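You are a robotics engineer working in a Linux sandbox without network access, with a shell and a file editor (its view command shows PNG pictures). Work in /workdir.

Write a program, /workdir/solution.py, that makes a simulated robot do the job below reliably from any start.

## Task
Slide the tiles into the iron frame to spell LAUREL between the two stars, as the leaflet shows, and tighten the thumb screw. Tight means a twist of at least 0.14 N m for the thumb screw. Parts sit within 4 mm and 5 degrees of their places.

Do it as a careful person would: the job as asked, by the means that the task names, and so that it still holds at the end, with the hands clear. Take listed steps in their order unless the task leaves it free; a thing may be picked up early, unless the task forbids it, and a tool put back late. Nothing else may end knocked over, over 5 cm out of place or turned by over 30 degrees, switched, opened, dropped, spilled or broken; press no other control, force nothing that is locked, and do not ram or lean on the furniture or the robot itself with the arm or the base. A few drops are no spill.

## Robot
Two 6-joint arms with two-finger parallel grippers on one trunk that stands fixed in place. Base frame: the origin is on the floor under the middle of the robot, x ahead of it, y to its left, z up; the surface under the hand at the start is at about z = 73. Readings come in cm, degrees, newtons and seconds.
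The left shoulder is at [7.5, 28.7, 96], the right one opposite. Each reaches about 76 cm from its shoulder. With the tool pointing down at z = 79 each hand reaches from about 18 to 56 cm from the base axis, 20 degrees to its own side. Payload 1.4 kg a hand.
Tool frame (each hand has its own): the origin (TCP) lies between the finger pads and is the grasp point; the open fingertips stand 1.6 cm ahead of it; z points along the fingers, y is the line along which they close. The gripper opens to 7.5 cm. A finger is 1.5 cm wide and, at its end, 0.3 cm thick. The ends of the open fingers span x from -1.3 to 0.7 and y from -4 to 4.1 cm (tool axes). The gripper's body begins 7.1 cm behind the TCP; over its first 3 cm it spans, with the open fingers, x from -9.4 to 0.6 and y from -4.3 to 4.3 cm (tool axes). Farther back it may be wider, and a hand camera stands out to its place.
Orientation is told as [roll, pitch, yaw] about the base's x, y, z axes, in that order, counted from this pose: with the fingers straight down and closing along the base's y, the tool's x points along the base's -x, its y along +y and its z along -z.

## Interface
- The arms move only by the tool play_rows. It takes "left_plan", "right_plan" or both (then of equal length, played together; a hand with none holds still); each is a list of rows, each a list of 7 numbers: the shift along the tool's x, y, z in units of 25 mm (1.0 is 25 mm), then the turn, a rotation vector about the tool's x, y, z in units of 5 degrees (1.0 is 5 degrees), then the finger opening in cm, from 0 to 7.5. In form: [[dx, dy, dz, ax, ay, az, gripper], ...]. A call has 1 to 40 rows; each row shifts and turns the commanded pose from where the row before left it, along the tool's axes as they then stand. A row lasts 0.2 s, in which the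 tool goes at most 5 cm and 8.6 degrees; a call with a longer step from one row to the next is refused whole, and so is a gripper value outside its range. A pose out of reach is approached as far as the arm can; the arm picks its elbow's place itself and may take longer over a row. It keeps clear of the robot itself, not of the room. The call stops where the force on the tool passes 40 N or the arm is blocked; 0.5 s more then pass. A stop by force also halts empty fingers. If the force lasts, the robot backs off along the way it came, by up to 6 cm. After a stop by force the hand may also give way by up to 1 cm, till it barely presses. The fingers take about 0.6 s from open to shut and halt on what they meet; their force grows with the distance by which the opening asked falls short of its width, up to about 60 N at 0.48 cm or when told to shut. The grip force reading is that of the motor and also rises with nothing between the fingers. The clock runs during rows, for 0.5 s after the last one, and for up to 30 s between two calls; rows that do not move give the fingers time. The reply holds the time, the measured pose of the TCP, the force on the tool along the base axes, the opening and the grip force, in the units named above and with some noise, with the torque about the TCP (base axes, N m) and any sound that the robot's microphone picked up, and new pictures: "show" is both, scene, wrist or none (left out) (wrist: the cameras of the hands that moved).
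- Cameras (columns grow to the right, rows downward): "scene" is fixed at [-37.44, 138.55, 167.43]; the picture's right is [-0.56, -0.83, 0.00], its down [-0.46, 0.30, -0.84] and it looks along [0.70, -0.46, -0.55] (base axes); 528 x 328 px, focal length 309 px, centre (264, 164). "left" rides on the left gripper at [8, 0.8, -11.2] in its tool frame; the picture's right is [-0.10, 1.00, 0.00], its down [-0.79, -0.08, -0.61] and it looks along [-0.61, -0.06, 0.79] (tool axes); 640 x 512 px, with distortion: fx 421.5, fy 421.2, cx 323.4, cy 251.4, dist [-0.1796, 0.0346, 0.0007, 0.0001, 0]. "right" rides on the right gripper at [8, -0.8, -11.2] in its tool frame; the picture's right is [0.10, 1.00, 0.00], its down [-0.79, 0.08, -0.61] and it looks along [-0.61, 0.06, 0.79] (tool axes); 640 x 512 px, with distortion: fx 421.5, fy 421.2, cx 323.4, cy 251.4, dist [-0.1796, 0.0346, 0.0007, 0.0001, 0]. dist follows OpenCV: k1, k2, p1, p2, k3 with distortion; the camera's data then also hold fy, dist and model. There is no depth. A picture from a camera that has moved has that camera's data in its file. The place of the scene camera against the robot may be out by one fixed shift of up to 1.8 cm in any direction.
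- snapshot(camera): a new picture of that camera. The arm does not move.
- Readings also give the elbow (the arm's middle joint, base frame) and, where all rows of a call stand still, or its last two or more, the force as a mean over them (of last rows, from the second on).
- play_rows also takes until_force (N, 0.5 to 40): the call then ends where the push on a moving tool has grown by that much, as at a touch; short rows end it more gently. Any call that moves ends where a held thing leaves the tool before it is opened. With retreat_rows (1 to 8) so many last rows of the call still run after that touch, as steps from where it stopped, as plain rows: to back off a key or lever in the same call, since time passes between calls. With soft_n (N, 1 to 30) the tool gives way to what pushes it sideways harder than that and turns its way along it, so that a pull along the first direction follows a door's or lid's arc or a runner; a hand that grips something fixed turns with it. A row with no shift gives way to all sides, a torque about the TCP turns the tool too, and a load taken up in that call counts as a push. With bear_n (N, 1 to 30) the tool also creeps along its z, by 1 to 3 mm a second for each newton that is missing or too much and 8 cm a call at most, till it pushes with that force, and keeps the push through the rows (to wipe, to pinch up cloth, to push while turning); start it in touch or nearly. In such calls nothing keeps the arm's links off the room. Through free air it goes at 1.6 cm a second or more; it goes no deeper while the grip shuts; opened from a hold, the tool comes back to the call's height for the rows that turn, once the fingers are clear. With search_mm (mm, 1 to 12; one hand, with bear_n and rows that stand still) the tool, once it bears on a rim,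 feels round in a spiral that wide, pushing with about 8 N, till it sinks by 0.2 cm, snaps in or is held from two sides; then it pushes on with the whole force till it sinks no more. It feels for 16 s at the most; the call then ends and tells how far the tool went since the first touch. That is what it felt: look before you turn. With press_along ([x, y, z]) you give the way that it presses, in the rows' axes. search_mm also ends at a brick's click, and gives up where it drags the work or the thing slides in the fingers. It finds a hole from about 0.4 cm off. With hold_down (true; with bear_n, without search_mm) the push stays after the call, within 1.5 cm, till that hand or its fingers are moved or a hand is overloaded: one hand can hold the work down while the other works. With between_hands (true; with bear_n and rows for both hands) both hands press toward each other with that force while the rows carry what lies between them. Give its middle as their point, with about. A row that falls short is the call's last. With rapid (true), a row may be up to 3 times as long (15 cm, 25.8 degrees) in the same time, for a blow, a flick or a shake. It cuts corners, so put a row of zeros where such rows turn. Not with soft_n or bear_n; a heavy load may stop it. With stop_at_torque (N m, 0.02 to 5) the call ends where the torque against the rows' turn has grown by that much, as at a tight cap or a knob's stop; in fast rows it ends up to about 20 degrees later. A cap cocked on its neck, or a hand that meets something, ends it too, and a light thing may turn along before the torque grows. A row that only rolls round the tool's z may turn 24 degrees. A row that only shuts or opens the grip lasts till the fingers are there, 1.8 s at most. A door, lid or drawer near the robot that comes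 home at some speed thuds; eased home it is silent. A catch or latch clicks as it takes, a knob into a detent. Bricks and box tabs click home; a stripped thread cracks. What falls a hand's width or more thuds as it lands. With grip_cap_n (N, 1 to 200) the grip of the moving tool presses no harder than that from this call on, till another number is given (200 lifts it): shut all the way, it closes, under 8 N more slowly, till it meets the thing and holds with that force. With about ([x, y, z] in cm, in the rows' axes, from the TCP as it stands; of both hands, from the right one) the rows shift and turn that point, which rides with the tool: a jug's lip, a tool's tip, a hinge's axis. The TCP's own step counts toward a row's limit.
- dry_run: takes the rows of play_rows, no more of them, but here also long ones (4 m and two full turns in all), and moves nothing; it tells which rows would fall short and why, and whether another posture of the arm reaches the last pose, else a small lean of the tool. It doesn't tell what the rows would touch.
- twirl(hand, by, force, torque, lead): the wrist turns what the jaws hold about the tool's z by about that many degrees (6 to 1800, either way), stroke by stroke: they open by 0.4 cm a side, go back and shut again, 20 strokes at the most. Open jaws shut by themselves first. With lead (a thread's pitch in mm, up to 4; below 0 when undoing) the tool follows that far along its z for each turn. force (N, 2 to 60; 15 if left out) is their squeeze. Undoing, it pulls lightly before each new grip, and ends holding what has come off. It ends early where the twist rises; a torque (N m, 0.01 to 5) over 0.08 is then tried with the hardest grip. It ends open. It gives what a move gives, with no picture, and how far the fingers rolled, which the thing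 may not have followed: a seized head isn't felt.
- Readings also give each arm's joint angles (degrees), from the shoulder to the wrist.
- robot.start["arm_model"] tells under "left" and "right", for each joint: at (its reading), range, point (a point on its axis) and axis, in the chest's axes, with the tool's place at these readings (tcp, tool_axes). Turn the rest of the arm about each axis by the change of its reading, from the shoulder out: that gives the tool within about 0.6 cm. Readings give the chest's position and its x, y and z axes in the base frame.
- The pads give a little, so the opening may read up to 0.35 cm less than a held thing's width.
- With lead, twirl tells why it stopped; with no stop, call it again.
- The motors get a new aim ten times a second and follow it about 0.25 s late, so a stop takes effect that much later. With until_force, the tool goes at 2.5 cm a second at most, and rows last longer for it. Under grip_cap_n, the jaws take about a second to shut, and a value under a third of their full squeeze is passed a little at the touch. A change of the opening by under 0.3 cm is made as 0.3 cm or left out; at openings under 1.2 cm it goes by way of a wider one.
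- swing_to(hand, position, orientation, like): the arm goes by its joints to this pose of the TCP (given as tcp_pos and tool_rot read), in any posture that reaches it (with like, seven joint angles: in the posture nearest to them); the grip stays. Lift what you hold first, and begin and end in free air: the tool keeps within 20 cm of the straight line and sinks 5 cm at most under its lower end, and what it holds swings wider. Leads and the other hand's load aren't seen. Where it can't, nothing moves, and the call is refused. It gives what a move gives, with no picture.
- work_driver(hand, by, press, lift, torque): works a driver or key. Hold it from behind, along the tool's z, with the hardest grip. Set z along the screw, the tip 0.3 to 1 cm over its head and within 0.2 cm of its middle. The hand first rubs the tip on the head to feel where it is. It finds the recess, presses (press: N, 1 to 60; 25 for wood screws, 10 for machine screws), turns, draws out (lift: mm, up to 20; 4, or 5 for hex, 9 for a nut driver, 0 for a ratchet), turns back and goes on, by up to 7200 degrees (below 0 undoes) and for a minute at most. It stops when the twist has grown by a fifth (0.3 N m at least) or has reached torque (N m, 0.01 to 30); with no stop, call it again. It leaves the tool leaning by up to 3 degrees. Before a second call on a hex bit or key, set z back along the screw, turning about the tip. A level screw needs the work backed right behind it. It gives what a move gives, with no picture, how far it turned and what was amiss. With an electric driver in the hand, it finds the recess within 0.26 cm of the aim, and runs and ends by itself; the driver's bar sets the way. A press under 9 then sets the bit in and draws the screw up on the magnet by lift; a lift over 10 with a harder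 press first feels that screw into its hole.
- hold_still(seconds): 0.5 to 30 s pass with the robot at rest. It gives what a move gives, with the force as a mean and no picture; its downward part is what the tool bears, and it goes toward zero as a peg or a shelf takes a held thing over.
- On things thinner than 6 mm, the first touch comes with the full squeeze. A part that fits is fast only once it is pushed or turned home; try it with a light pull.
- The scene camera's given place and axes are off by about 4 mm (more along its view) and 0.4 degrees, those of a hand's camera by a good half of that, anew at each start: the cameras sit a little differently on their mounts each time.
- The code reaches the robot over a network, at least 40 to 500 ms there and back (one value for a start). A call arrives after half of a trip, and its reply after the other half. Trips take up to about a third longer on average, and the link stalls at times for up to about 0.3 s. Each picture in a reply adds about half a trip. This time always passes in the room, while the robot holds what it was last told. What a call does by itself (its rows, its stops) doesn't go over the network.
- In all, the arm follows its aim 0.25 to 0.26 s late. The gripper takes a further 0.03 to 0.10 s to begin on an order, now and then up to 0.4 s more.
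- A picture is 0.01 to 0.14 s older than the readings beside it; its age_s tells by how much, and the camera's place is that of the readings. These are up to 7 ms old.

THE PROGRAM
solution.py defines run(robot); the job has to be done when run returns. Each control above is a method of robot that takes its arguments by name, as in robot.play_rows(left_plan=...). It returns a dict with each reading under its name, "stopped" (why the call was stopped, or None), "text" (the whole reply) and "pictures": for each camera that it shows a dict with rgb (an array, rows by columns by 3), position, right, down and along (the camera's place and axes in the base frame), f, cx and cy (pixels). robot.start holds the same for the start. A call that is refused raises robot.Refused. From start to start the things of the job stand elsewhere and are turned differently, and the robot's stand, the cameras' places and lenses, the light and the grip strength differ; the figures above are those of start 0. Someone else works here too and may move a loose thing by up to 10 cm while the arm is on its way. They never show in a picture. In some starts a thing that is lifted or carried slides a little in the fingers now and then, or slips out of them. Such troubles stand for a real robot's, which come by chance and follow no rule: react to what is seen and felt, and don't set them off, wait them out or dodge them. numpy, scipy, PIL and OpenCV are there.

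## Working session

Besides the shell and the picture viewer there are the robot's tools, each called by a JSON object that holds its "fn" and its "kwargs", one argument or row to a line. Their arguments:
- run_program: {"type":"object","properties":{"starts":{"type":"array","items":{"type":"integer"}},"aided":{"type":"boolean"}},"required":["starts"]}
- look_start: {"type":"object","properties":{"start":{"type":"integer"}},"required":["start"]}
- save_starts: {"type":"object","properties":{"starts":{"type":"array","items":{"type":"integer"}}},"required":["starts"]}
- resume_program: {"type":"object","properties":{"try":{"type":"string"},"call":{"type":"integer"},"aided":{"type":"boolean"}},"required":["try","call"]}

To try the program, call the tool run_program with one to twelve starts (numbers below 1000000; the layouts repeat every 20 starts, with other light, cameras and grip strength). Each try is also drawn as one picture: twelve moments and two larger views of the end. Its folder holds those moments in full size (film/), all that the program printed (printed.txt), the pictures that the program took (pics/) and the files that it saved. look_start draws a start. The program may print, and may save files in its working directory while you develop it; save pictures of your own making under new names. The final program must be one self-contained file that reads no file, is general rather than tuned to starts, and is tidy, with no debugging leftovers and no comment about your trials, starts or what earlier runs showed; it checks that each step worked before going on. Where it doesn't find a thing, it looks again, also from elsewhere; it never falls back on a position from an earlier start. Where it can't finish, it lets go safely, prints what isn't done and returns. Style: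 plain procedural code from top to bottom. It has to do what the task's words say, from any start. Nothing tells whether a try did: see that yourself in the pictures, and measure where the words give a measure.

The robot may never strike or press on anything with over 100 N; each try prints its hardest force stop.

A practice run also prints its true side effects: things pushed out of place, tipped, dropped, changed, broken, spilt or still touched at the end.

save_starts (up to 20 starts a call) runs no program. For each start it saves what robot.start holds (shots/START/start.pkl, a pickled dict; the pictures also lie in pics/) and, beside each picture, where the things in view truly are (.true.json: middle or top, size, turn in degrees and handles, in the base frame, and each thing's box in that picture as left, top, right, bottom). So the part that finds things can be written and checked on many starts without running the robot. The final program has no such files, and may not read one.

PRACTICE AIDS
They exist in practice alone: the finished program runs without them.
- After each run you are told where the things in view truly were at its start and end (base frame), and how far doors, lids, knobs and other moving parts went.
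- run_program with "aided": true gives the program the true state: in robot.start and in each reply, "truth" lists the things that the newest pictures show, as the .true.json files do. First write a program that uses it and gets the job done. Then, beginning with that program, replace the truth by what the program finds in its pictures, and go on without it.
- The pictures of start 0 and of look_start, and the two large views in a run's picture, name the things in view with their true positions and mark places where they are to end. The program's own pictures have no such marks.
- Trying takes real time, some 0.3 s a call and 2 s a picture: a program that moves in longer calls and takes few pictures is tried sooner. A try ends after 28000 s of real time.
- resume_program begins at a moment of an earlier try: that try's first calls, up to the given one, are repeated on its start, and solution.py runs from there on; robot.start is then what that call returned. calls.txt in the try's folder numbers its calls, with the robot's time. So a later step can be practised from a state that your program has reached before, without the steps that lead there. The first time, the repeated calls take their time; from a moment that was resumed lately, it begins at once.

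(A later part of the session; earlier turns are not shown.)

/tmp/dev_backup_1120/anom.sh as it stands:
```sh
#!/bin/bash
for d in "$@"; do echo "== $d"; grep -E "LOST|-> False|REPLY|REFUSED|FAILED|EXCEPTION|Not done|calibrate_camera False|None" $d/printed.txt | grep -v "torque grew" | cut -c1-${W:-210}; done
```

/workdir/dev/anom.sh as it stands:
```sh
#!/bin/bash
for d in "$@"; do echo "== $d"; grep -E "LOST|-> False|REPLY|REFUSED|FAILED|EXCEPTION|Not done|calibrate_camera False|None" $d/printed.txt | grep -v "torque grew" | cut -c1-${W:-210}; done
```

{"fn": "run_program", "kwargs": {
  "starts": [41,43,44,48,52,53,56,58],
  "aided": true
}}

```text
start 41: the program ran to its end; ended at 707 s after 386 calls; force stops 0; side effects: none; picture: runs/034_start41/film.png
truly, at the start (base frame, cm): star tile middle [56.1, 32.5, 75.6], turned -88.0 degrees; letter l tile middle [45.4, -10.5, 75.6], turned -93.0 degrees; letter a tile middle [56.1, -17.5, 75.6], turned -89.0 degrees; letter u tile middle [45.4, 39.5, 75.6], turned 88.0 degrees; letter r tile middle [56.1, -10.5, 75.6], turned -92.0 degrees; letter e tile middle [45.4, -17.5, 75.6], turned -87.0 degrees; letter l tile middle [56.1, 39.5, 75.6], turned 91.0 degrees; star tile middle [45.4, 32.5, 75.6], turned -91.0 degrees; iron frame middle [46.9, 11.0, 75.3], turned -90.0 degrees; tile work board middle [55.4, 11.0, 74.2], turned -90.0 degrees
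truly, at the end (base frame, cm): star tile middle [46.8, -0.6, 75.5], turned -90.0 degrees; letter a tile middle [46.9, 17.0, 75.5], turned -90.0 degrees; letter u tile middle [46.9, 13.5, 75.5], turned -90.0 degrees; letter r tile middle [46.9, 10.0, 75.5], turned -90.0 degrees; letter e tile middle [46.9, 6.5, 75.5], turned -90.0 degrees; letter l tile middle [46.8, 3.0, 75.5], turned -90.0 degrees; star tile middle [46.9, 24.0, 75.5], turned -90.0 degrees; thumb screw middle [46.9, -3.0, 75.8], turned -85.0 degrees; iron frame middle [46.9, 11.1, 75.3], turned -90.0 degrees; tile work board middle [55.4, 11.0, 74.2], turned -90.0 degrees
pin 170 True yaw -48 torque [-0.17, 0.18, 0.05] F [-1.7, -1.8, 0.6] T[46.9, -3.1, 75.9] t0 y-94.0
[361 664s] spin -170 True yaw 122 torque [0.02, -0.01, 0.01] F [-4.6, -2.5, 0.4] T[46.9, -3.1, 75.9] t0 y-94.0
[362 664s] fit_screw grip_screw [47.12 -3.36 76.34] tilt 2 head 117 in hand [ 0.46 -0.05  0.04] [14.  1.] w 4.44 s:0.85/68 T[46.9, -3.1, 75.9] t0 y-94.0
[363 665s] grip_screw w 2.64 grip 54.6
[364 672s] spin 170 True yaw -47 torque [-0.2, 0.2, 0.04] F [-1.5, -1.3, 0.1] T[46.9, -3.1, 75.9] t0 y97.0
[366 678s] spin -170 True yaw 122 torque [-0.02, -0.05, -0.06] F [-2.7, -0.6, 0.3] T[46.9, -3.1, 75.9] t0 y97.0
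[367 678s] fit_screw grip_screw [47.14 -3.37 76.33] tilt 3 head 111 in hand [ 0.4  -0.29 -0.05] [14.  1.] w 4.44 s:0.86/70 T[46.9, -3.1, 75.9] t0 y97.0
[369 680s] fit_screw grip_screw [47.18 -3.3  76.29] tilt 2 head 101 in hand [ 0.46 -0.15  0.38] [11. -1.] w 4.44 s:0.82/66 T[46.9, -3.1, 75.9] t0 y97.0
[371 681s] fit_screw grip_screw [47.21 -3.46 76.27] tilt 2 head 110 in hand [ 0.42 -0.13  0.33] [11. -1.] w 4.44 s:0.87/72 T[46.9, -3.1, 75.9] t0 y97.0
[372 682s] grip_screw w 2.64 grip 55.2
[373 690s] REPLY play_rows stopped in row 29 (right hand): the torque grew by the amount asked; the commanded pose is now the measured one 
[374 690s] spin 170 False yaw -46 torque [-0.01, 0.0, -0.03] F [1.7, 0.5, 0.5] T[46.9, -3.0, 75.8] t0 y-72.0
[375 691s] spin 2 True yaw -47 torque [0.05, 0.03, 0.19] F [0.5, 0.3, -0.5] T[46.9, -3.0, 75.8] t0 y-72.0
[376 692s] spin 2 True yaw -49 torque [0.06, 0.01, 0.21] F [0.7, -0.9, 1.2] T[46.9, -3.0, 75.8] t0 y-74.0
[377 693s] spin 2 True yaw -51 torque [0.09, 0.04, 0.17] F [-1.1, -0.9, 0.1] T[46.9, -3.0, 75.8] t0 y-76.0
[378 694s] spin 2 True yaw -52 torque [0.07, 0.08, 0.22] F [0.2, -1.0, 0.2] T[46.9, -3.0, 75.8] t0 y-78.0
[379 696s] spin 2 True yaw -54 torque [0.04, 0.03, 0.29] F [-0.6, -0.8, -0.1] T[46.9, -3.0, 75.8] t0 y-80.0
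[380 696s] spin 2 True yaw -56 torque [0.03, 0.07, 0.26] F [0.9, -0.4, 0.3] T[46.9, -3.0, 75.8] t0 y-82.0
[381 698s] spin 2 True yaw -58 torque [0.07, 0.02, 0.22] F [0.7, -0.3, 0.3] T[46.9, -3.0, 75.8] t0 y-83.0
[382 698s] spin 2 True yaw -60 torque [0.02, 0.09, 0.34] F [-0.7, -1.0, -0.4] T[46.9, -3.0, 75.8] t0 y-86.0
[383 700s] spin 2 True yaw -61 torque [0.09, -0.05, 0.43] F [-3.1, -1.9, -0.2] T[46.9, -3.0, 75.8] t0 y-86.0
[383 700s] wind_home -> 0.2675
[383 700s] tighten_screw -> True
[385 702s] fasten_screw -> True
Done: the tiles are in the frame and the thumb screw is tight.
[386 707s] END

start 43: the program ran to its end; ended at 860 s after 515 calls; force stops 0; side effects: none; picture: runs/034_start43/film.png
truly, at the start (base frame, cm): star tile middle [56.1, 27.5, 75.6], turned -88.0 degrees; letter l tile middle [45.4, -15.5, 75.6], turned -93.0 degrees; letter a tile middle [56.1, -22.5, 75.6], turned -89.0 degrees; letter u tile middle [45.4, 34.5, 75.6], turned 88.0 degrees; letter r tile middle [56.1, -15.5, 75.6], turned -92.0 degrees; letter e tile middle [45.4, -22.5, 75.6], turned -87.0 degrees; letter l tile middle [56.1, 34.5, 75.6], turned 91.0 degrees; star tile middle [45.4, 27.5, 75.6], turned -91.0 degrees; thumb screw middle [64.4, -19.0, 76.1], turned -90.0 degrees; iron frame middle [46.9, 6.0, 75.3], turned -90.0 degrees; tile work board middle [55.4, 6.0, 74.2], turned -90.0 degrees
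truly, at the end (base frame, cm): star tile middle [46.9, 19.0, 75.5], turned -90.0 degrees; letter l tile middle [46.9, 15.5, 75.5], turned -90.0 degrees; letter a tile middle [46.9, 12.0, 75.5], turned -90.0 degrees; letter u tile middle [46.9, 8.5, 75.5], turned -90.0 degrees; letter r tile middle [46.9, 5.0, 75.5], turned -90.0 degrees; letter e tile middle [46.9, 1.5, 75.5], turned -90.0 degrees; letter l tile middle [46.9, -2.0, 75.5], turned -90.0 degrees; star tile middle [46.8, -5.6, 75.5], turned -89.0 degrees; thumb screw middle [46.8, -8.1, 75.8], turned -73.0 degrees; iron frame middle [46.9, 6.0, 75.3], turned -90.0 degrees; tile work board middle [55.4, 6.0, 74.2], turned -90.0 degrees
 0.3  0.52] [13. -1.] w 4.47 s:0.77/63 T[46.8, -8.1, 75.9] t0 y-99.0
[488 811s] fit_screw grip_screw [46.99 -7.87 76.57] tilt 3 head 122 in hand [ 0.62 -0.05  0.44] [13. -0.] w 4.47 s:0.80/64 T[46.8, -8.1, 75.9] t0 y-99.0
[490 812s] fit_screw grip_screw [46.96 -7.87 76.6 ] tilt 3 head 133 in hand [ 0.59 -0.13  0.49] [13.  1.] w 4.47 s:0.81/65 T[46.8, -8.1, 75.9] t0 y-99.0
[492 813s] fit_screw grip_screw [46.94 -7.87 76.58] tilt 3 head 134 in hand [ 0.62 -0.13  0.43] [13.  1.] w 4.47 s:0.80/64 T[46.8, -8.1, 75.9] t0 y-99.0
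[494 816s] grip_screw w 2.68 grip 45.8
[495 825s] spin 170 True yaw -51 torque [0.4, -0.22, 0.08] F [-2.4, -1.8, 1.7] T[46.8, -8.1, 75.9] t0 y91.0
[497 831s] spin -169 True yaw 117 torque [0.0, -0.03, -0.04] F [-1.4, -0.6, -0.1] T[46.8, -8.1, 75.9] t0 y91.0
[498 831s] fit_screw grip_screw [46.85 -7.65 76.49] tilt 2 head 114 in hand [1.47 0.38 0.5 ] [11. -1.] w 4.47 s:0.75/60 T[46.8, -8.1, 75.9] t0 y91.0
[500 833s] fit_screw grip_screw [46.91 -7.66 76.56] tilt 2 head 119 in hand [0.65 0.18 0.15] [13. -1.] w 4.47 s:0.84/67 T[46.8, -8.1, 75.9] t0 y91.0
[501 835s] grip_screw w 2.65 grip 46.2
[502 842s] REPLY play_rows stopped in row 27 (right hand): the torque grew by the amount asked; the commanded pose is now the measured one 
[503 843s] spin 170 False yaw -33 torque [0.03, -0.03, -0.01] F [0.0, 0.0, 0.5] T[46.8, -8.1, 75.8] t0 y-60.0
[504 844s] spin 2 True yaw -33 torque [0.12, -0.03, 0.21] F [-0.4, -1.7, 0.0] T[46.8, -8.1, 75.8] t0 y-61.0
[505 845s] spin 2 True yaw -35 torque [0.1, 0.01, 0.18] F [0.0, -1.4, 1.2] T[46.8, -8.1, 75.8] t0 y-62.0
[506 846s] spin 2 True yaw -37 torque [0.11, 0.04, 0.21] F [2.1, -0.3, 0.2] T[46.8, -8.1, 75.8] t0 y-64.0
[507 847s] spin 2 True yaw -39 torque [0.05, 0.04, 0.25] F [1.3, -0.6, 0.7] T[46.8, -8.1, 75.8] t0 y-66.0
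[508 848s] spin 2 True yaw -41 torque [0.04, 0.08, 0.22] F [3.4, 1.3, -0.5] T[46.8, -8.1, 75.8] t0 y-68.0
[509 849s] spin 2 True yaw -43 torque [0.01, 0.1, 0.25] F [2.5, 0.6, 0.2] T[46.8, -8.1, 75.8] t0 y-70.0
[510 850s] spin 2 True yaw -44 torque [0.19, -0.08, 0.21] F [0.7, -0.7, 1.4] T[46.8, -8.1, 75.8] t0 y-72.0
[511 851s] spin 2 True yaw -46 torque [0.02, 0.0, 0.3] F [2.7, 0.7, -0.4] T[46.8, -8.1, 75.8] t0 y-73.0
[512 852s] spin 2 True yaw -47 torque [0.04, -0.06, 0.53] F [1.8, -0.8, 0.1] T[46.8, -8.1, 75.8] t0 y-73.0
[512 852s] wind_home -> 0.2725
[512 852s] tighten_screw -> True
[514 856s] fasten_screw -> True
Done: the tiles are in the frame and the thumb screw is tight.
[515 859s] END

start 44: the program ran to its end; ended at 758 s after 359 calls; force stops 0; side effects: none; picture: runs/034_start44/film.png
truly, at the start (base frame, cm): star tile middle [56.1, 27.5, 75.6], turned -88.0 degrees; letter l tile middle [45.4, -15.5, 75.6], turned -93.0 degrees; letter a tile middle [56.1, -22.5, 75.6], turned -89.0 degrees; letter u tile middle [45.4, 34.5, 75.6], turned 88.0 degrees; letter r tile middle [56.1, -15.5, 75.6], turned -92.0 degrees; letter e tile middle [45.4, -22.5, 75.6], turned -87.0 degrees; letter l tile middle [56.1, 34.5, 75.6], turned 91.0 degrees; star tile middle [45.4, 27.5, 75.6], turned -91.0 degrees
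truly, at the end (base frame, cm): star tile middle [46.9, 19.0, 75.5], turned -90.0 degrees; letter l tile middle [46.9, 15.5, 75.5], turned -90.0 degrees; letter a tile middle [46.9, 12.0, 75.5], turned -90.0 degrees; letter u tile middle [46.9, 8.5, 75.5], turned -90.0 degrees; letter r tile middle [46.9, 5.0, 75.5], turned -90.0 degrees; letter e tile middle [46.9, 1.5, 75.5], turned -90.0 degrees; letter l tile middle [46.9, -2.0, 75.5], turned -90.0 degrees; star tile middle [46.8, -5.5, 75.5], turned -90.0 degrees; thumb screw middle [46.9, -8.1, 75.8], turned -70.0 degrees; iron frame middle [46.9, 6.0, 75.3], turned -90.0 degrees; tile work board middle [55.4, 6.0, 74.2], turned -90.0 degrees
 True yaw -51 torque [-0.2, 0.19, 0.01] F [2.9, 1.4, -0.3] T[46.9, -8.1, 75.9] t0 y-91.0
[334 708s] spin -170 True yaw 118 torque [0.0, -0.02, -0.03] F [-1.4, -1.2, 0.4] T[46.9, -8.1, 75.9] t0 y-91.0
[335 708s] fit_screw grip_screw [45.93 -7.86 76.5 ] tilt 1 head 63 in hand [ 0.53  0.14 -0.96] [11. -1.] w 4.46 s:0.82/69 T[46.9, -8.1, 75.9] t0 y-91.0
[337 710s] fit_screw grip_screw [46.02 -7.88 76.53] tilt 1 head 72 in hand [ 0.48  0.25 -0.35] [10. -1.] w 4.46 s:0.87/74 T[46.9, -8.1, 75.9] t0 y-91.0
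[339 712s] fit_screw grip_screw [45.96 -7.95 76.42] tilt 0 head 36 in hand [ 0.54  0.01 -0.07] [10.  0.] w 4.46 s:0.87/73 T[46.9, -8.1, 75.9] t0 y-91.0
[340 714s] grip_screw w 2.66 grip 50.8
[341 721s] spin 170 True yaw -51 torque [-0.26, 0.23, 0.08] F [-0.9, -0.7, 0.1] T[46.9, -8.1, 75.9] t0 y101.0
[343 728s] spin -170 True yaw 118 torque [-0.05, -0.02, -0.02] F [0.9, 0.2, -0.2] T[46.9, -8.1, 75.9] t0 y101.0
[344 728s] fit_screw grip_screw [45.96 -7.83 76.39] tilt 1 head 66 in hand [ 0.51 -0.2  -0.1 ] [11. -0.] w 4.46 s:0.88/73 T[46.9, -8.1, 75.9] t0 y101.0
[345 730s] grip_screw w 2.66 grip 51.5
[346 738s] REPLY play_rows stopped in row 28 (right hand): the torque grew by the amount asked; the commanded pose is now the measured one 
[347 739s] spin 170 False yaw -39 torque [0.03, 0.0, -0.02] F [-0.4, 0.7, -0.1] T[46.9, -8.1, 75.8] t0 y-57.0
[348 740s] spin 2 True yaw -40 torque [0.04, 0.04, 0.21] F [0.8, -0.8, 0.8] T[46.9, -8.1, 75.8] t0 y-57.0
[349 742s] spin 2 True yaw -42 torque [-0.03, 0.06, 0.22] F [-2.1, -2.0, -1.0] T[46.9, -8.1, 75.8] t0 y-59.0
[350 743s] spin 2 True yaw -44 torque [-0.1, 0.1, 0.2] F [-0.7, -0.9, -1.9] T[46.9, -8.1, 75.8] t0 y-61.0
[351 744s] spin 2 True yaw -46 torque [-0.08, 0.06, 0.24] F [-0.7, -1.2, -0.3] T[46.9, -8.1, 75.8] t0 y-63.0
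[352 745s] spin 2 True yaw -48 torque [-0.03, 0.03, 0.23] F [1.2, -0.3, 0.3] T[46.9, -8.1, 75.8] t0 y-64.0
[353 746s] spin 2 True yaw -50 torque [-0.07, 0.14, 0.25] F [0.8, 0.0, -0.7] T[46.9, -8.1, 75.8] t0 y-66.0
[354 748s] spin 2 True yaw -52 torque [-0.15, 0.15, 0.29] F [-1.6, -1.2, -0.8] T[46.9, -8.1, 75.8] t0 y-68.0
[355 749s] spin 2 True yaw -53 torque [-0.09, 0.14, 0.25] F [-1.0, -0.4, -0.3] T[46.9, -8.1, 75.8] t0 y-70.0
[356 750s] spin 2 True yaw -55 torque [-0.04, 0.03, 0.41] F [0.5, -0.4, -0.6] T[46.9, -8.1, 75.8] t0 y-70.0
[356 750s] wind_home -> 0.26
[356 750s] tighten_screw -> True
[358 754s] fasten_screw -> True
Done: the tiles are in the frame and the thumb screw is tight.
[359 758s] END

start 48: the program ran to its end; ended at 826 s after 392 calls; force stops 0; side effects: none; picture: runs/034_start48/film.png
truly, at the start (base frame, cm): star tile middle [56.1, 32.5, 75.6], turned -88.0 degrees; letter l tile middle [45.4, -10.5, 75.6], turned -93.0 degrees; letter a tile middle [56.1, -17.5, 75.6], turned -89.0 degrees; letter u tile middle [45.4, 39.5, 75.6], turned 88.0 degrees; letter r tile middle [56.1, -10.5, 75.6], turned -92.0 degrees; letter e tile middle [45.4, -17.5, 75.6], turned -87.0 degrees; letter l tile middle [56.1, 39.5, 75.6], turned 91.0 degrees; star tile middle [45.4, 32.5, 75.6], turned -91.0 degrees; thumb screw middle [64.4, -14.0, 76.1], turned -90.0 degrees; iron frame middle [46.9, 11.0, 75.3], turned -90.0 degrees; tile work board middle [55.4, 11.0, 74.2], turned -90.0 degrees
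truly, at the end (base frame, cm): star tile middle [46.9, -0.5, 75.5], turned -90.0 degrees; letter l tile middle [46.9, 20.5, 75.5], turned -90.0 degrees; letter a tile middle [46.9, 17.0, 75.5], turned -90.0 degrees; letter u tile middle [46.9, 13.5, 75.5], turned -90.0 degrees; letter r tile middle [46.9, 10.0, 75.5], turned -90.0 degrees; letter e tile middle [46.9, 6.5, 75.5], turned -90.0 degrees; letter l tile middle [46.8, 3.0, 75.5], turned -90.0 degrees; star tile middle [46.9, 24.0, 75.5], turned -90.0 degrees; thumb screw middle [46.9, -3.1, 75.8], turned -65.0 degrees; iron frame middle [46.9, 11.0, 75.3], turned -90.0 degrees; tile work board middle [55.4, 11.0, 74.2], turned -90.0 degrees
.05, -0.05] F [2.9, 1.4, -0.5] T[46.9, -3.1, 75.9] t0 y-88.0
[366 776s] fit_screw grip_screw [46.58 -2.95 76.36] tilt 1 head 105 in hand [ 0.23 -0.05 -0.15] [12. -0.] w 4.46 s:0.81/68 T[46.9, -3.1, 75.9] t0 y-88.0
[368 778s] fit_screw grip_screw [46.59 -3.06 76.29] tilt 2 head 79 in hand [ 0.35  0.22 -0.03] [11. -2.] w 4.46 s:0.82/69 T[46.9, -3.1, 75.9] t0 y-88.0
[369 780s] grip_screw w 2.65 grip 52.8
[370 787s] spin 170 True yaw -46 torque [-0.04, 0.01, 0.01] F [1.9, 0.5, 0.5] T[46.9, -3.1, 75.9] t0 y104.0
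[372 794s] spin -170 True yaw 123 torque [-0.03, -0.04, -0.01] F [-3.4, -1.4, -0.1] T[46.9, -3.1, 75.9] t0 y104.0
[373 794s] fit_screw grip_screw [46.55 -2.9  76.28] tilt 2 head 114 in hand [0.73 0.25 0.  ] [12. -0.] w 4.46 s:0.77/62 T[46.9, -3.1, 75.9] t0 y104.0
[375 796s] fit_screw grip_screw [46.59 -2.84 76.32] tilt 2 head 73 in hand [ 0.51 -0.17  0.4 ] [11. -2.] w 4.46 s:0.77/63 T[46.9, -3.1, 75.9] t0 y104.0
[377 798s] fit_screw grip_screw [46.64 -2.98 76.25] tilt 1 head 113 in hand [ 0.45 -0.09  0.25] [11. -0.] w 4.46 s:0.71/58 T[46.9, -3.1, 75.9] t0 y104.0
[378 800s] grip_screw w 2.65 grip 53.3
[379 806s] REPLY play_rows stopped in row 28 (right hand): the torque grew by the amount asked; the commanded pose is now the measured one 
[380 807s] spin 170 False yaw -32 torque [0.07, -0.09, -0.03] F [0.7, 0.2, -0.8] T[46.9, -3.1, 75.8] t0 y-53.0
[381 809s] spin 2 True yaw -33 torque [0.16, -0.1, 0.18] F [1.4, 0.3, 1.3] T[46.9, -3.1, 75.8] t0 y-53.0
[382 810s] spin 2 True yaw -35 torque [0.19, -0.1, 0.23] F [2.0, 1.0, 0.1] T[46.9, -3.1, 75.8] t0 y-55.0
[383 811s] spin 2 True yaw -37 torque [0.2, -0.11, 0.23] F [0.9, -0.5, 1.5] T[46.9, -3.1, 75.8] t0 y-57.0
[384 812s] spin 2 True yaw -39 torque [0.18, -0.18, 0.24] F [-1.7, -0.7, -0.4] T[46.9, -3.1, 75.8] t0 y-58.0
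[385 814s] spin 2 True yaw -40 torque [0.18, -0.14, 0.3] F [1.6, -1.1, 1.4] T[46.9, -3.1, 75.8] t0 y-60.0
[386 815s] spin 2 True yaw -42 torque [0.26, -0.17, 0.24] F [1.6, 1.0, -0.7] T[46.9, -3.1, 75.8] t0 y-62.0
[387 816s] spin 2 True yaw -44 torque [0.04, 0.05, 0.3] F [2.6, 1.8, 1.8] T[46.9, -3.1, 75.8] t0 y-64.0
[388 817s] spin 2 True yaw -46 torque [0.08, 0.01, 0.31] F [4.2, 1.7, 1.7] T[46.9, -3.1, 75.8] t0 y-65.0
[389 818s] spin 2 True yaw -47 torque [0.14, -0.13, 0.42] F [1.5, -0.5, 0.6] T[46.9, -3.1, 75.8] t0 y-65.0
[389 818s] wind_home -> 0.2725
[389 818s] tighten_screw -> True
[391 822s] fasten_screw -> True
Done: the tiles are in the frame and the thumb screw is tight.
[392 826s] END

start 52: the program ran to its end; ended at 750 s after 411 calls; force stops 0; side effects: none; picture: runs/034_start52/film.png
truly, at the start (base frame, cm): star tile middle [56.1, 22.5, 75.6], turned -88.0 degrees; letter l tile middle [45.4, -20.5, 75.6], turned -93.0 degrees; letter a tile middle [56.1, -27.5, 75.6], turned -89.0 degrees; letter u tile middle [45.4, 29.5, 75.6], turned 88.0 degrees; letter r tile middle [56.1, -20.5, 75.6], turned -92.0 degrees; letter e tile middle [45.4, -27.5, 75.6], turned -87.0 degrees; letter l tile middle [56.1, 29.5, 75.6], turned 91.0 degrees; star tile middle [45.4, 22.5, 75.6], turned -91.0 degrees
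truly, at the end (base frame, cm): star tile middle [46.9, 13.9, 75.5], turned -91.0 degrees; letter l tile middle [46.9, 10.4, 75.5], turned -91.0 degrees; letter a tile middle [46.9, 6.9, 75.5], turned -91.0 degrees; letter u tile middle [46.9, 3.4, 75.5], turned -91.0 degrees; letter r tile middle [46.9, -0.1, 75.5], turned -90.0 degrees; letter e tile middle [46.9, -3.6, 75.5], turned -90.0 degrees; letter l tile middle [46.9, -7.1, 75.5], turned -90.0 degrees; star tile middle [46.8, -10.6, 75.5], turned -90.0 degrees; iron frame middle [46.9, 1.0, 75.3], turned -90.0 degrees; tile work board middle [55.4, 1.0, 74.2], turned -90.0 degrees
-13.1, 75.9] t0 y-100.0
[385 702s] fit_screw grip_screw [ 46.67 -13.12  76.19] tilt 2 head 95 in hand [ 1.15 -0.39  0.09] [11.  0.] w 4.46 s:0.76/60 T[46.9, -13.1, 75.9] t0 y-100.0
[387 704s] fit_screw grip_screw [ 46.62 -13.14  76.17] tilt 2 head 112 in hand [ 0.46  0.33 -0.22] [13. -0.] w 4.46 s:0.86/70 T[46.9, -13.1, 75.9] t0 y-100.0
[389 706s] fit_screw grip_screw [ 46.68 -13.16  76.26] tilt 3 head 111 in hand [ 0.49  0.11 -0.04] [13. -0.] w 4.46 s:0.82/66 T[46.9, -13.1, 75.9] t0 y-100.0
[390 708s] grip_screw w 2.66 grip 51.0
[391 715s] spin 170 True yaw -57 torque [0.16, -0.24, 0.06] F [0.9, 0.0, 0.0] T[46.9, -13.1, 75.9] t0 y90.0
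[393 721s] spin -170 True yaw 112 torque [-0.02, 0.02, -0.01] F [-0.6, 0.3, -1.4] T[46.9, -13.1, 75.9] t0 y90.0
[394 721s] fit_screw grip_screw [ 46.62 -13.13  76.16] tilt 2 head 98 in hand [ 0.42  0.01 -0.37] [12. -0.] w 4.46 s:0.71/59 T[46.9, -13.1, 75.9] t0 y90.0
[396 723s] fit_screw grip_screw [ 46.66 -13.26  76.16] tilt 2 head 110 in hand [ 0.4  -0.03  0.01] [12.  0.] w 4.46 s:0.77/62 T[46.9, -13.1, 75.9] t0 y90.0
[397 725s] grip_screw w 2.66 grip 51.3
[398 731s] REPLY play_rows stopped in row 27 (right hand): the torque grew by the amount asked; the commanded pose is now the measured one 
[399 732s] spin 170 False yaw -37 torque [0.01, -0.02, -0.01] F [0.2, -0.5, 0.5] T[46.9, -13.1, 75.8] t0 y-60.0
[400 733s] spin 2 True yaw -38 torque [0.02, -0.04, 0.18] F [0.6, -0.3, 0.5] T[46.9, -13.1, 75.8] t0 y-60.0
[401 734s] spin 2 True yaw -39 torque [0.12, -0.09, 0.18] F [1.0, 0.7, 1.2] T[46.9, -13.1, 75.8] t0 y-62.0
[402 736s] spin 2 True yaw -41 torque [0.24, -0.17, 0.23] F [1.3, -1.6, 2.2] T[46.9, -13.1, 75.8] t0 y-64.0
[403 737s] spin 2 True yaw -43 torque [0.18, -0.18, 0.21] F [-0.5, -1.0, 0.8] T[46.9, -13.1, 75.8] t0 y-66.0
[404 738s] spin 2 True yaw -45 torque [0.19, -0.24, 0.28] F [2.3, -0.1, 0.9] T[46.9, -13.1, 75.8] t0 y-67.0
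[405 739s] spin 2 True yaw -47 torque [0.16, -0.18, 0.23] F [3.2, 0.9, 1.4] T[46.9, -13.1, 75.8] t0 y-70.0
[406 740s] spin 2 True yaw -49 torque [0.18, -0.21, 0.25] F [1.3, -1.3, 1.1] T[46.9, -13.1, 75.8] t0 y-72.0
[407 741s] spin 2 True yaw -51 torque [0.13, -0.24, 0.25] F [1.3, -0.4, 1.1] T[46.9, -13.1, 75.8] t0 y-73.0
[408 742s] spin 2 True yaw -52 torque [0.0, -0.02, 0.49] F [0.9, 0.0, -0.3] T[46.9, -13.1, 75.8] t0 y-74.0
[408 742s] wind_home -> 0.26
[408 742s] tighten_screw -> True
[410 746s] fasten_screw -> True
Done: the tiles are in the frame and the thumb screw is tight.
[411 750s] END

start 53: the program ran to its end; ended at 767 s after 417 calls; force stops 0; side effects: none; picture: runs/034_start53/film.png
truly, at the start (base frame, cm): star tile middle [56.1, 32.5, 75.6], turned -88.0 degrees; letter l tile middle [45.4, -10.5, 75.6], turned -93.0 degrees; letter a tile middle [56.1, -17.5, 75.6], turned -89.0 degrees; letter u tile middle [45.4, 39.5, 75.6], turned 88.0 degrees; letter r tile middle [56.1, -10.5, 75.6], turned -92.0 degrees; letter e tile middle [45.4, -17.5, 75.6], turned -87.0 degrees; letter l tile middle [56.1, 39.5, 75.6], turned 91.0 degrees; star tile middle [45.4, 32.5, 75.6], turned -91.0 degrees; iron frame middle [46.9, 11.0, 75.3], turned -90.0 degrees; tile work board middle [55.4, 11.0, 74.2], turned -90.0 degrees
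truly, at the end (base frame, cm): star tile middle [46.8, -0.5, 75.5], turned -90.0 degrees; letter l tile middle [46.9, 20.5, 75.5], turned -90.0 degrees; letter a tile middle [46.9, 17.0, 75.5], turned -90.0 degrees; letter u tile middle [46.9, 13.5, 75.5], turned -90.0 degrees; letter r tile middle [46.9, 10.0, 75.5], turned -90.0 degrees; letter e tile middle [46.8, 6.5, 75.5], turned -90.0 degrees; letter l tile middle [46.8, 3.0, 75.5], turned -90.0 degrees; star tile middle [46.9, 24.0, 75.5], turned -90.0 degrees; thumb screw middle [46.9, -3.1, 75.8], turned -71.0 degrees; iron frame middle [46.9, 11.0, 75.3], turned -90.0 degrees; tile work board middle [55.4, 11.0, 74.2], turned -90.0 degrees
16] [11.  1.] w 4.47 s:0.85/69 T[46.9, -3.1, 76.0] t0 y75.0
[390 711s] grip_screw w 2.64 grip 51.9
[391 718s] spin 170 True yaw -45 torque [0.05, 0.04, 0.05] F [2.4, 0.0, 1.1] T[46.9, -3.1, 75.9] t0 y-94.0
[393 724s] spin -169 True yaw 123 torque [0.02, -0.01, -0.02] F [2.2, 0.8, 0.4] T[46.9, -3.1, 75.9] t0 y-94.0
[394 724s] fit_screw grip_screw [46.96 -1.97 76.79] tilt 1 head 159 in hand [ 0.76  0.56 -0.07] [9. 1.] w 4.47 s:0.81/67 T[46.9, -3.1, 75.9] t0 y-94.0
[396 726s] fit_screw grip_screw [47.11 -2.16 76.78] tilt 1 head 159 in hand [0.32 0.08 0.2 ] [11.  1.] w 4.47 s:0.80/65 T[46.9, -3.1, 75.9] t0 y-94.0
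[397 727s] grip_screw w 2.67 grip 51.8
[398 734s] spin 170 True yaw -45 torque [0.35, -0.3, 0.02] F [-1.6, -2.6, -0.9] T[46.9, -3.1, 75.9] t0 y97.0
[400 741s] spin -170 True yaw 123 torque [-0.02, 0.01, -0.01] F [1.6, 1.8, -0.8] T[46.9, -3.1, 75.9] t0 y97.0
[401 741s] fit_screw grip_screw [46.96 -1.94 76.75] tilt 1 head 148 in hand [0.77 0.22 0.25] [9. 0.] w 4.47 s:0.81/66 T[46.9, -3.1, 75.9] t0 y97.0
[403 742s] fit_screw grip_screw [47.07 -2.1  76.72] tilt 1 head 142 in hand [ 0.37 -0.19  0.12] [11.  1.] w 4.47 s:0.80/65 T[46.9, -3.1, 75.9] t0 y97.0
[404 744s] grip_screw w 2.67 grip 52.4
[405 750s] REPLY play_rows stopped in row 27 (right hand): the torque grew by the amount asked; the commanded pose is now the measured one 
[406 751s] spin 170 False yaw -30 torque [0.18, -0.2, -0.01] F [-0.4, -0.6, -0.5] T[46.9, -3.1, 75.8] t0 y-58.0
[407 752s] spin 2 True yaw -31 torque [0.13, 0.01, 0.21] F [4.7, 1.7, 1.5] T[46.9, -3.1, 75.8] t0 y-59.0
[408 753s] spin 2 True yaw -33 torque [0.13, 0.01, 0.21] F [2.2, 0.2, -0.5] T[46.9, -3.1, 75.8] t0 y-61.0
[409 754s] spin 2 True yaw -35 torque [0.07, 0.06, 0.26] F [-1.8, -1.4, 0.9] T[46.9, -3.1, 75.8] t0 y-62.0
[410 755s] spin 2 True yaw -36 torque [0.04, 0.05, 0.22] F [1.6, 0.2, 1.1] T[46.9, -3.1, 75.8] t0 y-64.0
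[411 756s] spin 2 True yaw -39 torque [-0.18, 0.29, 0.24] F [5.2, 3.2, 1.8] T[46.9, -3.1, 75.8] t0 y-66.0
[412 757s] spin 2 True yaw -41 torque [-0.03, 0.14, 0.24] F [1.6, 0.9, 0.7] T[46.9, -3.1, 75.8] t0 y-68.0
[413 758s] spin 2 True yaw -42 torque [-0.01, 0.19, 0.22] F [1.9, 0.5, 0.2] T[46.9, -3.1, 75.8] t0 y-70.0
[414 759s] spin 2 True yaw -44 torque [-0.09, 0.19, 0.39] F [1.8, -0.2, 1.8] T[46.9, -3.1, 75.8] t0 y-71.0
[414 759s] wind_home -> 0.22250000000000003
[414 759s] tighten_screw -> True
[416 762s] fasten_screw -> True
Done: the tiles are in the frame and the thumb screw is tight.
[417 766s] END

start 56: the program ran to its end; ended at 775 s after 416 calls; force stops 0; side effects: none; picture: runs/034_start56/film.png
truly, at the start (base frame, cm): star tile middle [56.1, 32.5, 75.6], turned -88.0 degrees; letter l tile middle [45.4, -10.5, 75.6], turned -93.0 degrees; letter a tile middle [56.1, -17.5, 75.6], turned -89.0 degrees; letter u tile middle [45.4, 39.5, 75.6], turned 88.0 degrees; letter r tile middle [56.1, -10.5, 75.6], turned -92.0 degrees; letter e tile middle [45.4, -17.5, 75.6], turned -87.0 degrees; letter l tile middle [56.1, 39.5, 75.6], turned 91.0 degrees; star tile middle [45.4, 32.5, 75.6], turned -91.0 degrees; iron frame middle [46.9, 11.0, 75.3], turned -90.0 degrees; tile work board middle [55.4, 11.0, 74.2], turned -90.0 degrees
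truly, at the end (base frame, cm): star tile middle [46.8, -0.7, 75.5], turned -90.0 degrees; letter a tile middle [46.8, 16.9, 75.5], turned -90.0 degrees; letter u tile middle [46.8, 13.4, 75.5], turned -90.0 degrees; letter r tile middle [46.8, 9.9, 75.5], turned -90.0 degrees; letter e tile middle [46.8, 6.4, 75.5], turned -90.0 degrees; letter l tile middle [46.8, 2.9, 75.5], turned -90.0 degrees; star tile middle [46.9, 24.0, 75.5], turned -90.0 degrees; thumb screw middle [46.8, -3.1, 75.8], turned -70.0 degrees; iron frame middle [46.9, 11.0, 75.3], turned -90.0 degrees; tile work board middle [55.4, 11.0, 74.2], turned -90.0 degrees
 True yaw 122 torque [0.02, -0.02, 0.01] F [0.4, 0.7, -0.6] T[46.8, -3.1, 76.0] t0 y78.0
[391 716s] fit_screw grip_screw [47.03 -3.05 76.4 ] tilt 1 head 149 in hand [0.49 0.16 0.11] [12.  0.] w 4.46 s:0.81/65 T[46.8, -3.1, 76.0] t0 y78.0
[392 718s] grip_screw w 2.66 grip 47.4
[393 726s] spin 170 True yaw -47 torque [-0.07, 0.12, 0.04] F [3.6, 0.2, 1.0] T[46.8, -3.1, 75.9] t0 y-92.0
[395 733s] spin -170 True yaw 122 torque [0.0, -0.04, -0.05] F [-3.0, -2.8, 0.5] T[46.8, -3.1, 75.9] t0 y-92.0
[396 733s] fit_screw grip_screw [47.14 -3.12 76.46] tilt 2 head 136 in hand [0.31 0.07 0.27] [13. -0.] w 4.46 s:0.71/57 T[46.8, -3.1, 75.9] t0 y-92.0
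[397 735s] grip_screw w 2.66 grip 47.4
[398 742s] spin 170 True yaw -47 torque [0.28, -0.26, 0.07] F [-2.1, -2.1, 0.5] T[46.8, -3.1, 75.9] t0 y100.0
[400 749s] spin -170 True yaw 122 torque [-0.03, -0.04, 0.0] F [0.4, -0.4, 0.0] T[46.8, -3.1, 75.9] t0 y100.0
[401 749s] fit_screw grip_screw [47.08 -3.1  76.42] tilt 2 head 136 in hand [0.46 0.31 0.25] [14. -0.] w 4.46 s:0.80/65 T[46.8, -3.1, 75.9] t0 y100.0
[402 751s] grip_screw w 2.64 grip 47.3
[403 758s] REPLY play_rows stopped in row 28 (right hand): the torque grew by the amount asked; the commanded pose is now the measured one 
[404 759s] spin 170 False yaw -34 torque [0.17, -0.16, 0.03] F [-0.6, 0.0, 1.1] T[46.8, -3.1, 75.8] t0 y-57.0
[405 760s] spin 2 True yaw -35 torque [0.18, -0.12, 0.18] F [-0.3, -1.1, 0.0] T[46.8, -3.1, 75.8] t0 y-57.0
[406 761s] spin 2 True yaw -37 torque [0.06, 0.03, 0.16] F [-0.5, -1.1, -0.2] T[46.8, -3.1, 75.8] t0 y-59.0
[407 762s] spin 2 True yaw -38 torque [-0.13, 0.12, 0.22] F [1.5, 0.7, 0.1] T[46.8, -3.1, 75.8] t0 y-61.0
[408 763s] spin 2 True yaw -40 torque [-0.13, 0.23, 0.26] F [2.2, -0.1, 0.4] T[46.8, -3.1, 75.8] t0 y-63.0
[409 764s] spin 2 True yaw -42 torque [-0.06, 0.16, 0.25] F [-0.7, -0.8, -1.7] T[46.8, -3.1, 75.8] t0 y-65.0
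[410 765s] spin 2 True yaw -44 torque [-0.12, 0.24, 0.22] F [1.4, 0.3, 0.2] T[46.8, -3.1, 75.8] t0 y-67.0
[411 766s] spin 2 True yaw -46 torque [-0.16, 0.18, 0.28] F [-3.0, -1.4, -0.7] T[46.8, -3.1, 75.8] t0 y-68.0
[412 767s] spin 2 True yaw -48 torque [-0.08, 0.15, 0.35] F [0.2, -0.4, -0.8] T[46.8, -3.1, 75.8] t0 y-70.0
[413 768s] spin 2 True yaw -49 torque [0.11, -0.05, 0.49] F [-2.5, -1.9, 0.6] T[46.8, -3.1, 75.8] t0 y-70.0
[413 768s] wind_home -> 0.27499999999999997
[413 768s] tighten_screw -> True
[415 771s] fasten_screw -> True
Done: the tiles are in the frame and the thumb screw is tight.
[416 775s] END

start 58: the program ran to its end; ended at 737 s after 396 calls; force stops 0; side effects: none; picture: runs/034_start58/film.png
truly, at the start (base frame, cm): star tile middle [56.1, 32.5, 75.6], turned -88.0 degrees; letter l tile middle [45.4, -10.5, 75.6], turned -93.0 degrees; letter a tile middle [56.1, -17.5, 75.6], turned -89.0 degrees; letter u tile middle [45.4, 39.5, 75.6], turned 88.0 degrees; letter r tile middle [56.1, -10.5, 75.6], turned -92.0 degrees; letter e tile middle [45.4, -17.5, 75.6], turned -87.0 degrees; letter l tile middle [56.1, 39.5, 75.6], turned 91.0 degrees; star tile middle [45.4, 32.5, 75.6], turned -91.0 degrees; thumb screw middle [64.4, -14.0, 76.1], turned -90.0 degrees; iron frame middle [46.9, 11.0, 75.3], turned -90.0 degrees; tile work board middle [55.4, 11.0, 74.2], turned -90.0 degrees
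truly, at the end (base frame, cm): star tile middle [46.8, -0.6, 75.5], turned -90.0 degrees; letter l tile middle [47.0, 20.5, 75.5], turned -90.0 degrees; letter a tile middle [46.9, 17.0, 75.5], turned -90.0 degrees; letter u tile middle [46.9, 13.5, 75.5], turned -90.0 degrees; letter r tile middle [46.9, 10.0, 75.5], turned -90.0 degrees; letter e tile middle [46.8, 6.5, 75.5], turned -90.0 degrees; letter l tile middle [46.8, 3.0, 75.5], turned -90.0 degrees; star tile middle [47.0, 24.0, 75.5], turned -90.0 degrees; thumb screw middle [46.9, -3.1, 75.8], turned -67.0 degrees; iron frame middle [46.9, 11.0, 75.3], turned -90.0 degrees; tile work board middle [55.4, 11.0, 74.2], turned -90.0 degrees
72 76.7 ] tilt 3 head 117 in hand [0.47 0.19 0.1 ] [13. -1.] w 4.45 s:0.80/64 T[46.9, -3.1, 76.0] t0 y78.0
[370 681s] grip_screw w 2.65 grip 46.3
[371 688s] spin 170 True yaw -45 torque [0.05, -0.11, 0.03] F [-3.5, -1.9, 1.2] T[46.9, -3.1, 75.9] t0 y-91.0
[373 695s] spin -169 True yaw 122 torque [-0.02, 0.0, -0.01] F [2.4, 1.2, -1.1] T[46.9, -3.1, 75.9] t0 y-91.0
[374 695s] fit_screw grip_screw [46.75 -2.61 76.58] tilt 1 head 166 in hand [0.61 0.02 0.41] [11.  1.] w 4.45 s:0.68/54 T[46.9, -3.1, 75.9] t0 y-91.0
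[376 696s] fit_screw grip_screw [46.89 -2.72 76.65] tilt 1 head 115 in hand [0.46 0.12 0.24] [12. -1.] w 4.45 s:0.75/61 T[46.9, -3.1, 75.9] t0 y-91.0
[377 698s] grip_screw w 2.65 grip 45.5
[378 705s] spin 170 True yaw -45 torque [0.24, -0.2, 0.03] F [-2.3, -2.3, 0.3] T[46.9, -3.1, 75.9] t0 y100.0
[380 711s] spin -169 True yaw 123 torque [0.0, -0.02, -0.04] F [-1.7, -1.2, -0.7] T[46.9, -3.1, 75.9] t0 y100.0
[381 711s] fit_screw grip_screw [46.79 -2.7  76.59] tilt 1 head 100 in hand [ 0.42 -0.07 -0.14] [12. -0.] w 4.45 s:0.76/63 T[46.9, -3.1, 75.9] t0 y100.0
[382 713s] grip_screw w 2.67 grip 46.4
[383 720s] REPLY play_rows stopped in row 27 (right hand): the torque grew by the amount asked; the commanded pose is now the measured one 
[384 721s] spin 170 False yaw -31 torque [0.0, -0.03, 0.0] F [-0.8, -0.1, -0.6] T[46.9, -3.1, 75.8] t0 y-54.0
[385 722s] spin 2 True yaw -32 torque [-0.02, 0.01, 0.18] F [1.0, 0.5, 0.5] T[46.9, -3.1, 75.8] t0 y-54.0
[386 723s] spin 2 True yaw -33 torque [-0.03, 0.07, 0.21] F [-0.8, -0.8, 0.5] T[46.9, -3.1, 75.8] t0 y-56.0
[387 724s] spin 2 True yaw -35 torque [-0.08, 0.11, 0.25] F [-0.2, -0.5, 0.5] T[46.9, -3.1, 75.8] t0 y-58.0
[388 725s] spin 2 True yaw -37 torque [-0.11, 0.12, 0.25] F [1.3, 0.2, 0.4] T[46.9, -3.1, 75.8] t0 y-60.0
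[389 726s] spin 2 True yaw -39 torque [-0.09, 0.1, 0.2] F [1.0, -0.6, 0.2] T[46.9, -3.1, 75.8] t0 y-61.0
[390 727s] spin 2 True yaw -41 torque [-0.1, 0.15, 0.25] F [-0.2, 0.4, 0.8] T[46.9, -3.1, 75.8] t0 y-63.0
[391 728s] spin 2 True yaw -43 torque [-0.09, 0.14, 0.28] F [2.5, 0.9, -0.6] T[46.9, -3.1, 75.8] t0 y-65.0
[392 729s] spin 2 True yaw -44 torque [-0.04, 0.06, 0.33] F [1.3, 1.4, 0.3] T[46.9, -3.1, 75.8] t0 y-67.0
[393 730s] spin 2 True yaw -46 torque [0.01, 0.02, 0.39] F [1.4, 0.7, -0.1] T[46.9, -3.1, 75.8] t0 y-67.0
[393 730s] wind_home -> 0.2725
[393 730s] tighten_screw -> True
[395 733s] fasten_screw -> True
Done: the tiles are in the frame and the thumb screw is tight.
[396 737s] END
```

```bash
cd /workdir && W=150 dev/anom.sh runs/034_* | head -90; for d in runs/034_*; do echo $d $(grep -c "sink_tip -> False" $d/printed.txt) $(grep -c "fasten_screw -> False" $d/printed.txt); done
```

```text
== runs/034_start41
[8 9s] scan left bend [1.42 0.63 0.  ] tiles U(45.3 39.4 75.8 179) *(45.4 32.4 75.9 0) L(55.8 39.5 76.1 -178) frame None screw [ 66.   -14.43  76.  ]
[23 40s] insert_tile * -> False
[75 134s] measure_tile push_home L hand-in-tile None in-frame None w 4.40 F [-1.7, -3.7, 1.3] f:0.78/140 t:0.61/66
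[125 234s] insert_tile U -> False
[146 277s] measure_tile push_home U hand-in-tile None in-frame None w 4.42 F [-2.8, -5.4, 1.6] f:0.73/140 t:0.63/69
[184 340s] REPLY play_rows stopped in row 6 (right hand): the held thing left the tool; the commanded pose is now the measured one 
[185 341s] LOST E w 0.0
[189 346s] insert_tile E -> False
[228 410s] insert_tile L -> False
[267 490s] insert_tile * -> False
== runs/034_start43
[8 9s] find_screw None  t:0.97/126 t:0.98/128 t:0.98/127 s:0.69/35 T[64.4, -19.0, 76.1] t0 y-90.0
[8 9s] scan left bend [0.17 0.18 0.  ] tiles *(45.7 27.3 76.0 -1) U(45.8 34.3 75.9 178) *(56.3 27.2 76.1 2) frame None screw None
[23 43s] insert_tile * -> False
[117 221s] insert_tile U -> False
[211 387s] insert_tile L -> False
[216 403s] measure_tile pick_tile L hand-in-tile None in-frame None w 5.51 F [-1.9, -1.5, 1.3] t:0.69/90
[216 403s] LOST L w 5.51
[220 411s] insert_tile L -> False
[246 455s] measure_tile pick_tile * hand-in-tile None in-frame None w 3.41 F [0.0, -0.2, -2.1] t:0.71/66
[246 455s] LOST * w 3.41
[247 459s] REPLY play_rows stopped in row 11 (left hand): the force on the tool changed by as much as was asked; the commanded pose now lies on the ro
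[252 466s] insert_tile * -> False
[265 488s] insert_tile * -> False
[290 522s] LOST * w 4.39
[294 528s] insert_tile * -> False
[318 556s] LOST * w 4.39
[322 562s] insert_tile * -> False
[346 588s] LOST * w 4.42
[350 594s] insert_tile * -> False
[402 662s] sink_tip -> False
== runs/034_start44
[8 11s] scan left bend [-1.61 -3.22  0.  ] tiles *(46.3 27.4 76.5 -1) U(46.4 34.4 76.4 178) *(56.9 27.3 76.7 1) L(57.0 34.2 76.6 -179) frame None scre
[23 47s] insert_tile * -> False
[27 58s] REPLY play_rows None right hand out of reach, approached as far as the arm can: row 3 (row 3: the arm would meet the robot's body; short by 0
[55 110s] measure_tile push_home * hand-in-tile None in-frame None w 4.50 F [-0.3, 0.0, 0.1] f:0.44/63 t:0.70/80 t:0.99/129
[55 110s] measure_channel left y None exp 23.09 tip [-1.04 20.61  2.02] frame (46.66 -8.95 75.72 | 0.0 0.0 1.0) f:0.44/63 t:0.70/80 t:0.99/129
[85 170s] measure_tile push_home L hand-in-tile None in-frame None w 4.42 F [-2.1, -4.9, 1.3] f:0.88/111 t:0.62/67
[123 253s] insert_tile U -> False
[200 415s] insert_tile L -> False
[231 486s] insert_tile * -> False
== runs/034_start48
[8 10s] scan left bend [-0.1   1.81  0.  ] tiles U(45.2 39.3 75.7 179) *(45.2 32.3 75.7 -0) L(55.8 39.4 75.8 -178) R(56.4 -10.4 75.8 -2) frame None sc
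[23 46s] insert_tile * -> False
[126 267s] insert_tile U -> False
[209 436s] insert_tile L -> False
[217 458s] measure_tile pick_tile L hand-in-tile None in-frame None w 3.41 F [0.0, 0.7, -1.0] t:0.70/65
[217 458s] LOST L w 3.41
[222 470s] insert_tile L -> False
[230 488s] REPLY play_rows stopped in row 10 (right hand): the held thing left the tool; the commanded pose is now the measured one 
[231 489s] LOST L w 0.0
[235 495s] insert_tile L -> False
[275 577s] insert_tile * -> False
== runs/034_start52
[8 10s] find_screw None  t:0.95/123 t:0.96/125 t:0.95/124 s:0.32/34 T[64.4, -24.0, 76.1] t0 y-90.0
[8 10s] scan left bend [-0.19 -3.3   0.  ] tiles U(46.2 29.4 76.5 179) *(46.3 22.5 76.5 0) *(56.8 22.7 76.8 3) frame None screw None
[23 44s] insert_tile * -> False
[54 100s] measure_tile push_home * hand-in-tile None in-frame None w 4.43 F [-1.7, -4.2, 0.8] f:0.86/90 t:0.63/72
[123 225s] insert_tile U -> False
[126 238s] measure_tile hover_over U hand-in-tile None in-frame None w 5.51 F [0.0, 0.2, 0.9] t:0.23/30
[128 242s] insert_tile U -> False
[226 417s] insert_tile L -> False
[259 484s] insert_tile * -> False
[305 552s] sink_tip -> False
== runs/034_start53
[8 9s] scan left bend [0.66 1.2  0.  ] tiles *(45.8 32.3 75.7 -3) U(46.1 39.3 75.7 176) L(56.8 38.9 75.7 179) frame None screw [ 62.85 -14.96  76.  ]
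[23 41s] insert_tile * -> False
[38 65s] measure_frame FAILED t:0.87/80 f:0.50/75
[38 65s] LOST * w 3.39
[39 68s] REPLY play_rows stopped in row 11 (right hand): the force on the tool changed by as much as was asked; the commanded pose now lies on the row
[44 74s] insert_tile * -> False
[150 272s] insert_tile U -> False
[173 317s] measure_tile push_home U hand-in-tile None in-frame None w 4.41 F [-1.6, -4.4, 1.0] f:0.75/135 t:0.48/61
[193 358s] measure_frame FAILED t:0.97/86 f:0.48/73
[193 358s] LOST R w 3.39
[194 362s] REPLY play_rows stopped in row 12 (right hand): the force on the tool changed by as much as was asked; the commanded pose now lies on the r
[199 368s] insert_tile R -> False
[219 399s] measure_tile push_home R hand-in-tile None in-frame None w 4.41 F [-2.1, -4.5, 1.5] f:0.66/145 t:0.62/80
[244 434s] measure_tile push_home E hand-in-tile None in-frame None w 4.41 F [-2.6, -4.1, 0.6] f:0.81/182 t:0.58/76
[260 468s] insert_tile L -> False
[291 535s] insert_tile * -> False
[312 570s] find_screw None (51, 90):-1.21 (90, 120):-1.37 (51, 75):-1.38 (120, 126):-1.39 s:0.12/12 T[64.4, -14.0, 76.1] t0 y-90.0
[312 570s] fasten_screw -> False
== runs/034_start56
[8 9s] scan left bend [ 0.25 -2.9   0.  ] tiles L(56.4 39.9 76.3 -178) R(57.2 -10.0 76.1 -1) frame None screw [ 66.15 -14.07  76.  ]
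[25 44s] insert_tile * -> False
[77 142s] measure_tile push_home L hand-in-tile None in-frame None w 4.39 F [-1.7, -1.8, 0.2] f:0.72/127 t:0.61/66
[124 241s] insert_tile U -> False
[145 285s] measure_tile push_home U hand-in-tile None in-frame None w 4.42 F [-2.0, -6.6, 1.7] f:0.73/139 t:0.60/74
runs/034_start41 0 0
runs/034_start43 1 0
runs/034_start44 0 0
runs/034_start48 0 0
runs/034_start52 1 0
runs/034_start53 0 1
runs/034_start56 3 1
runs/034_start58 0 0
```

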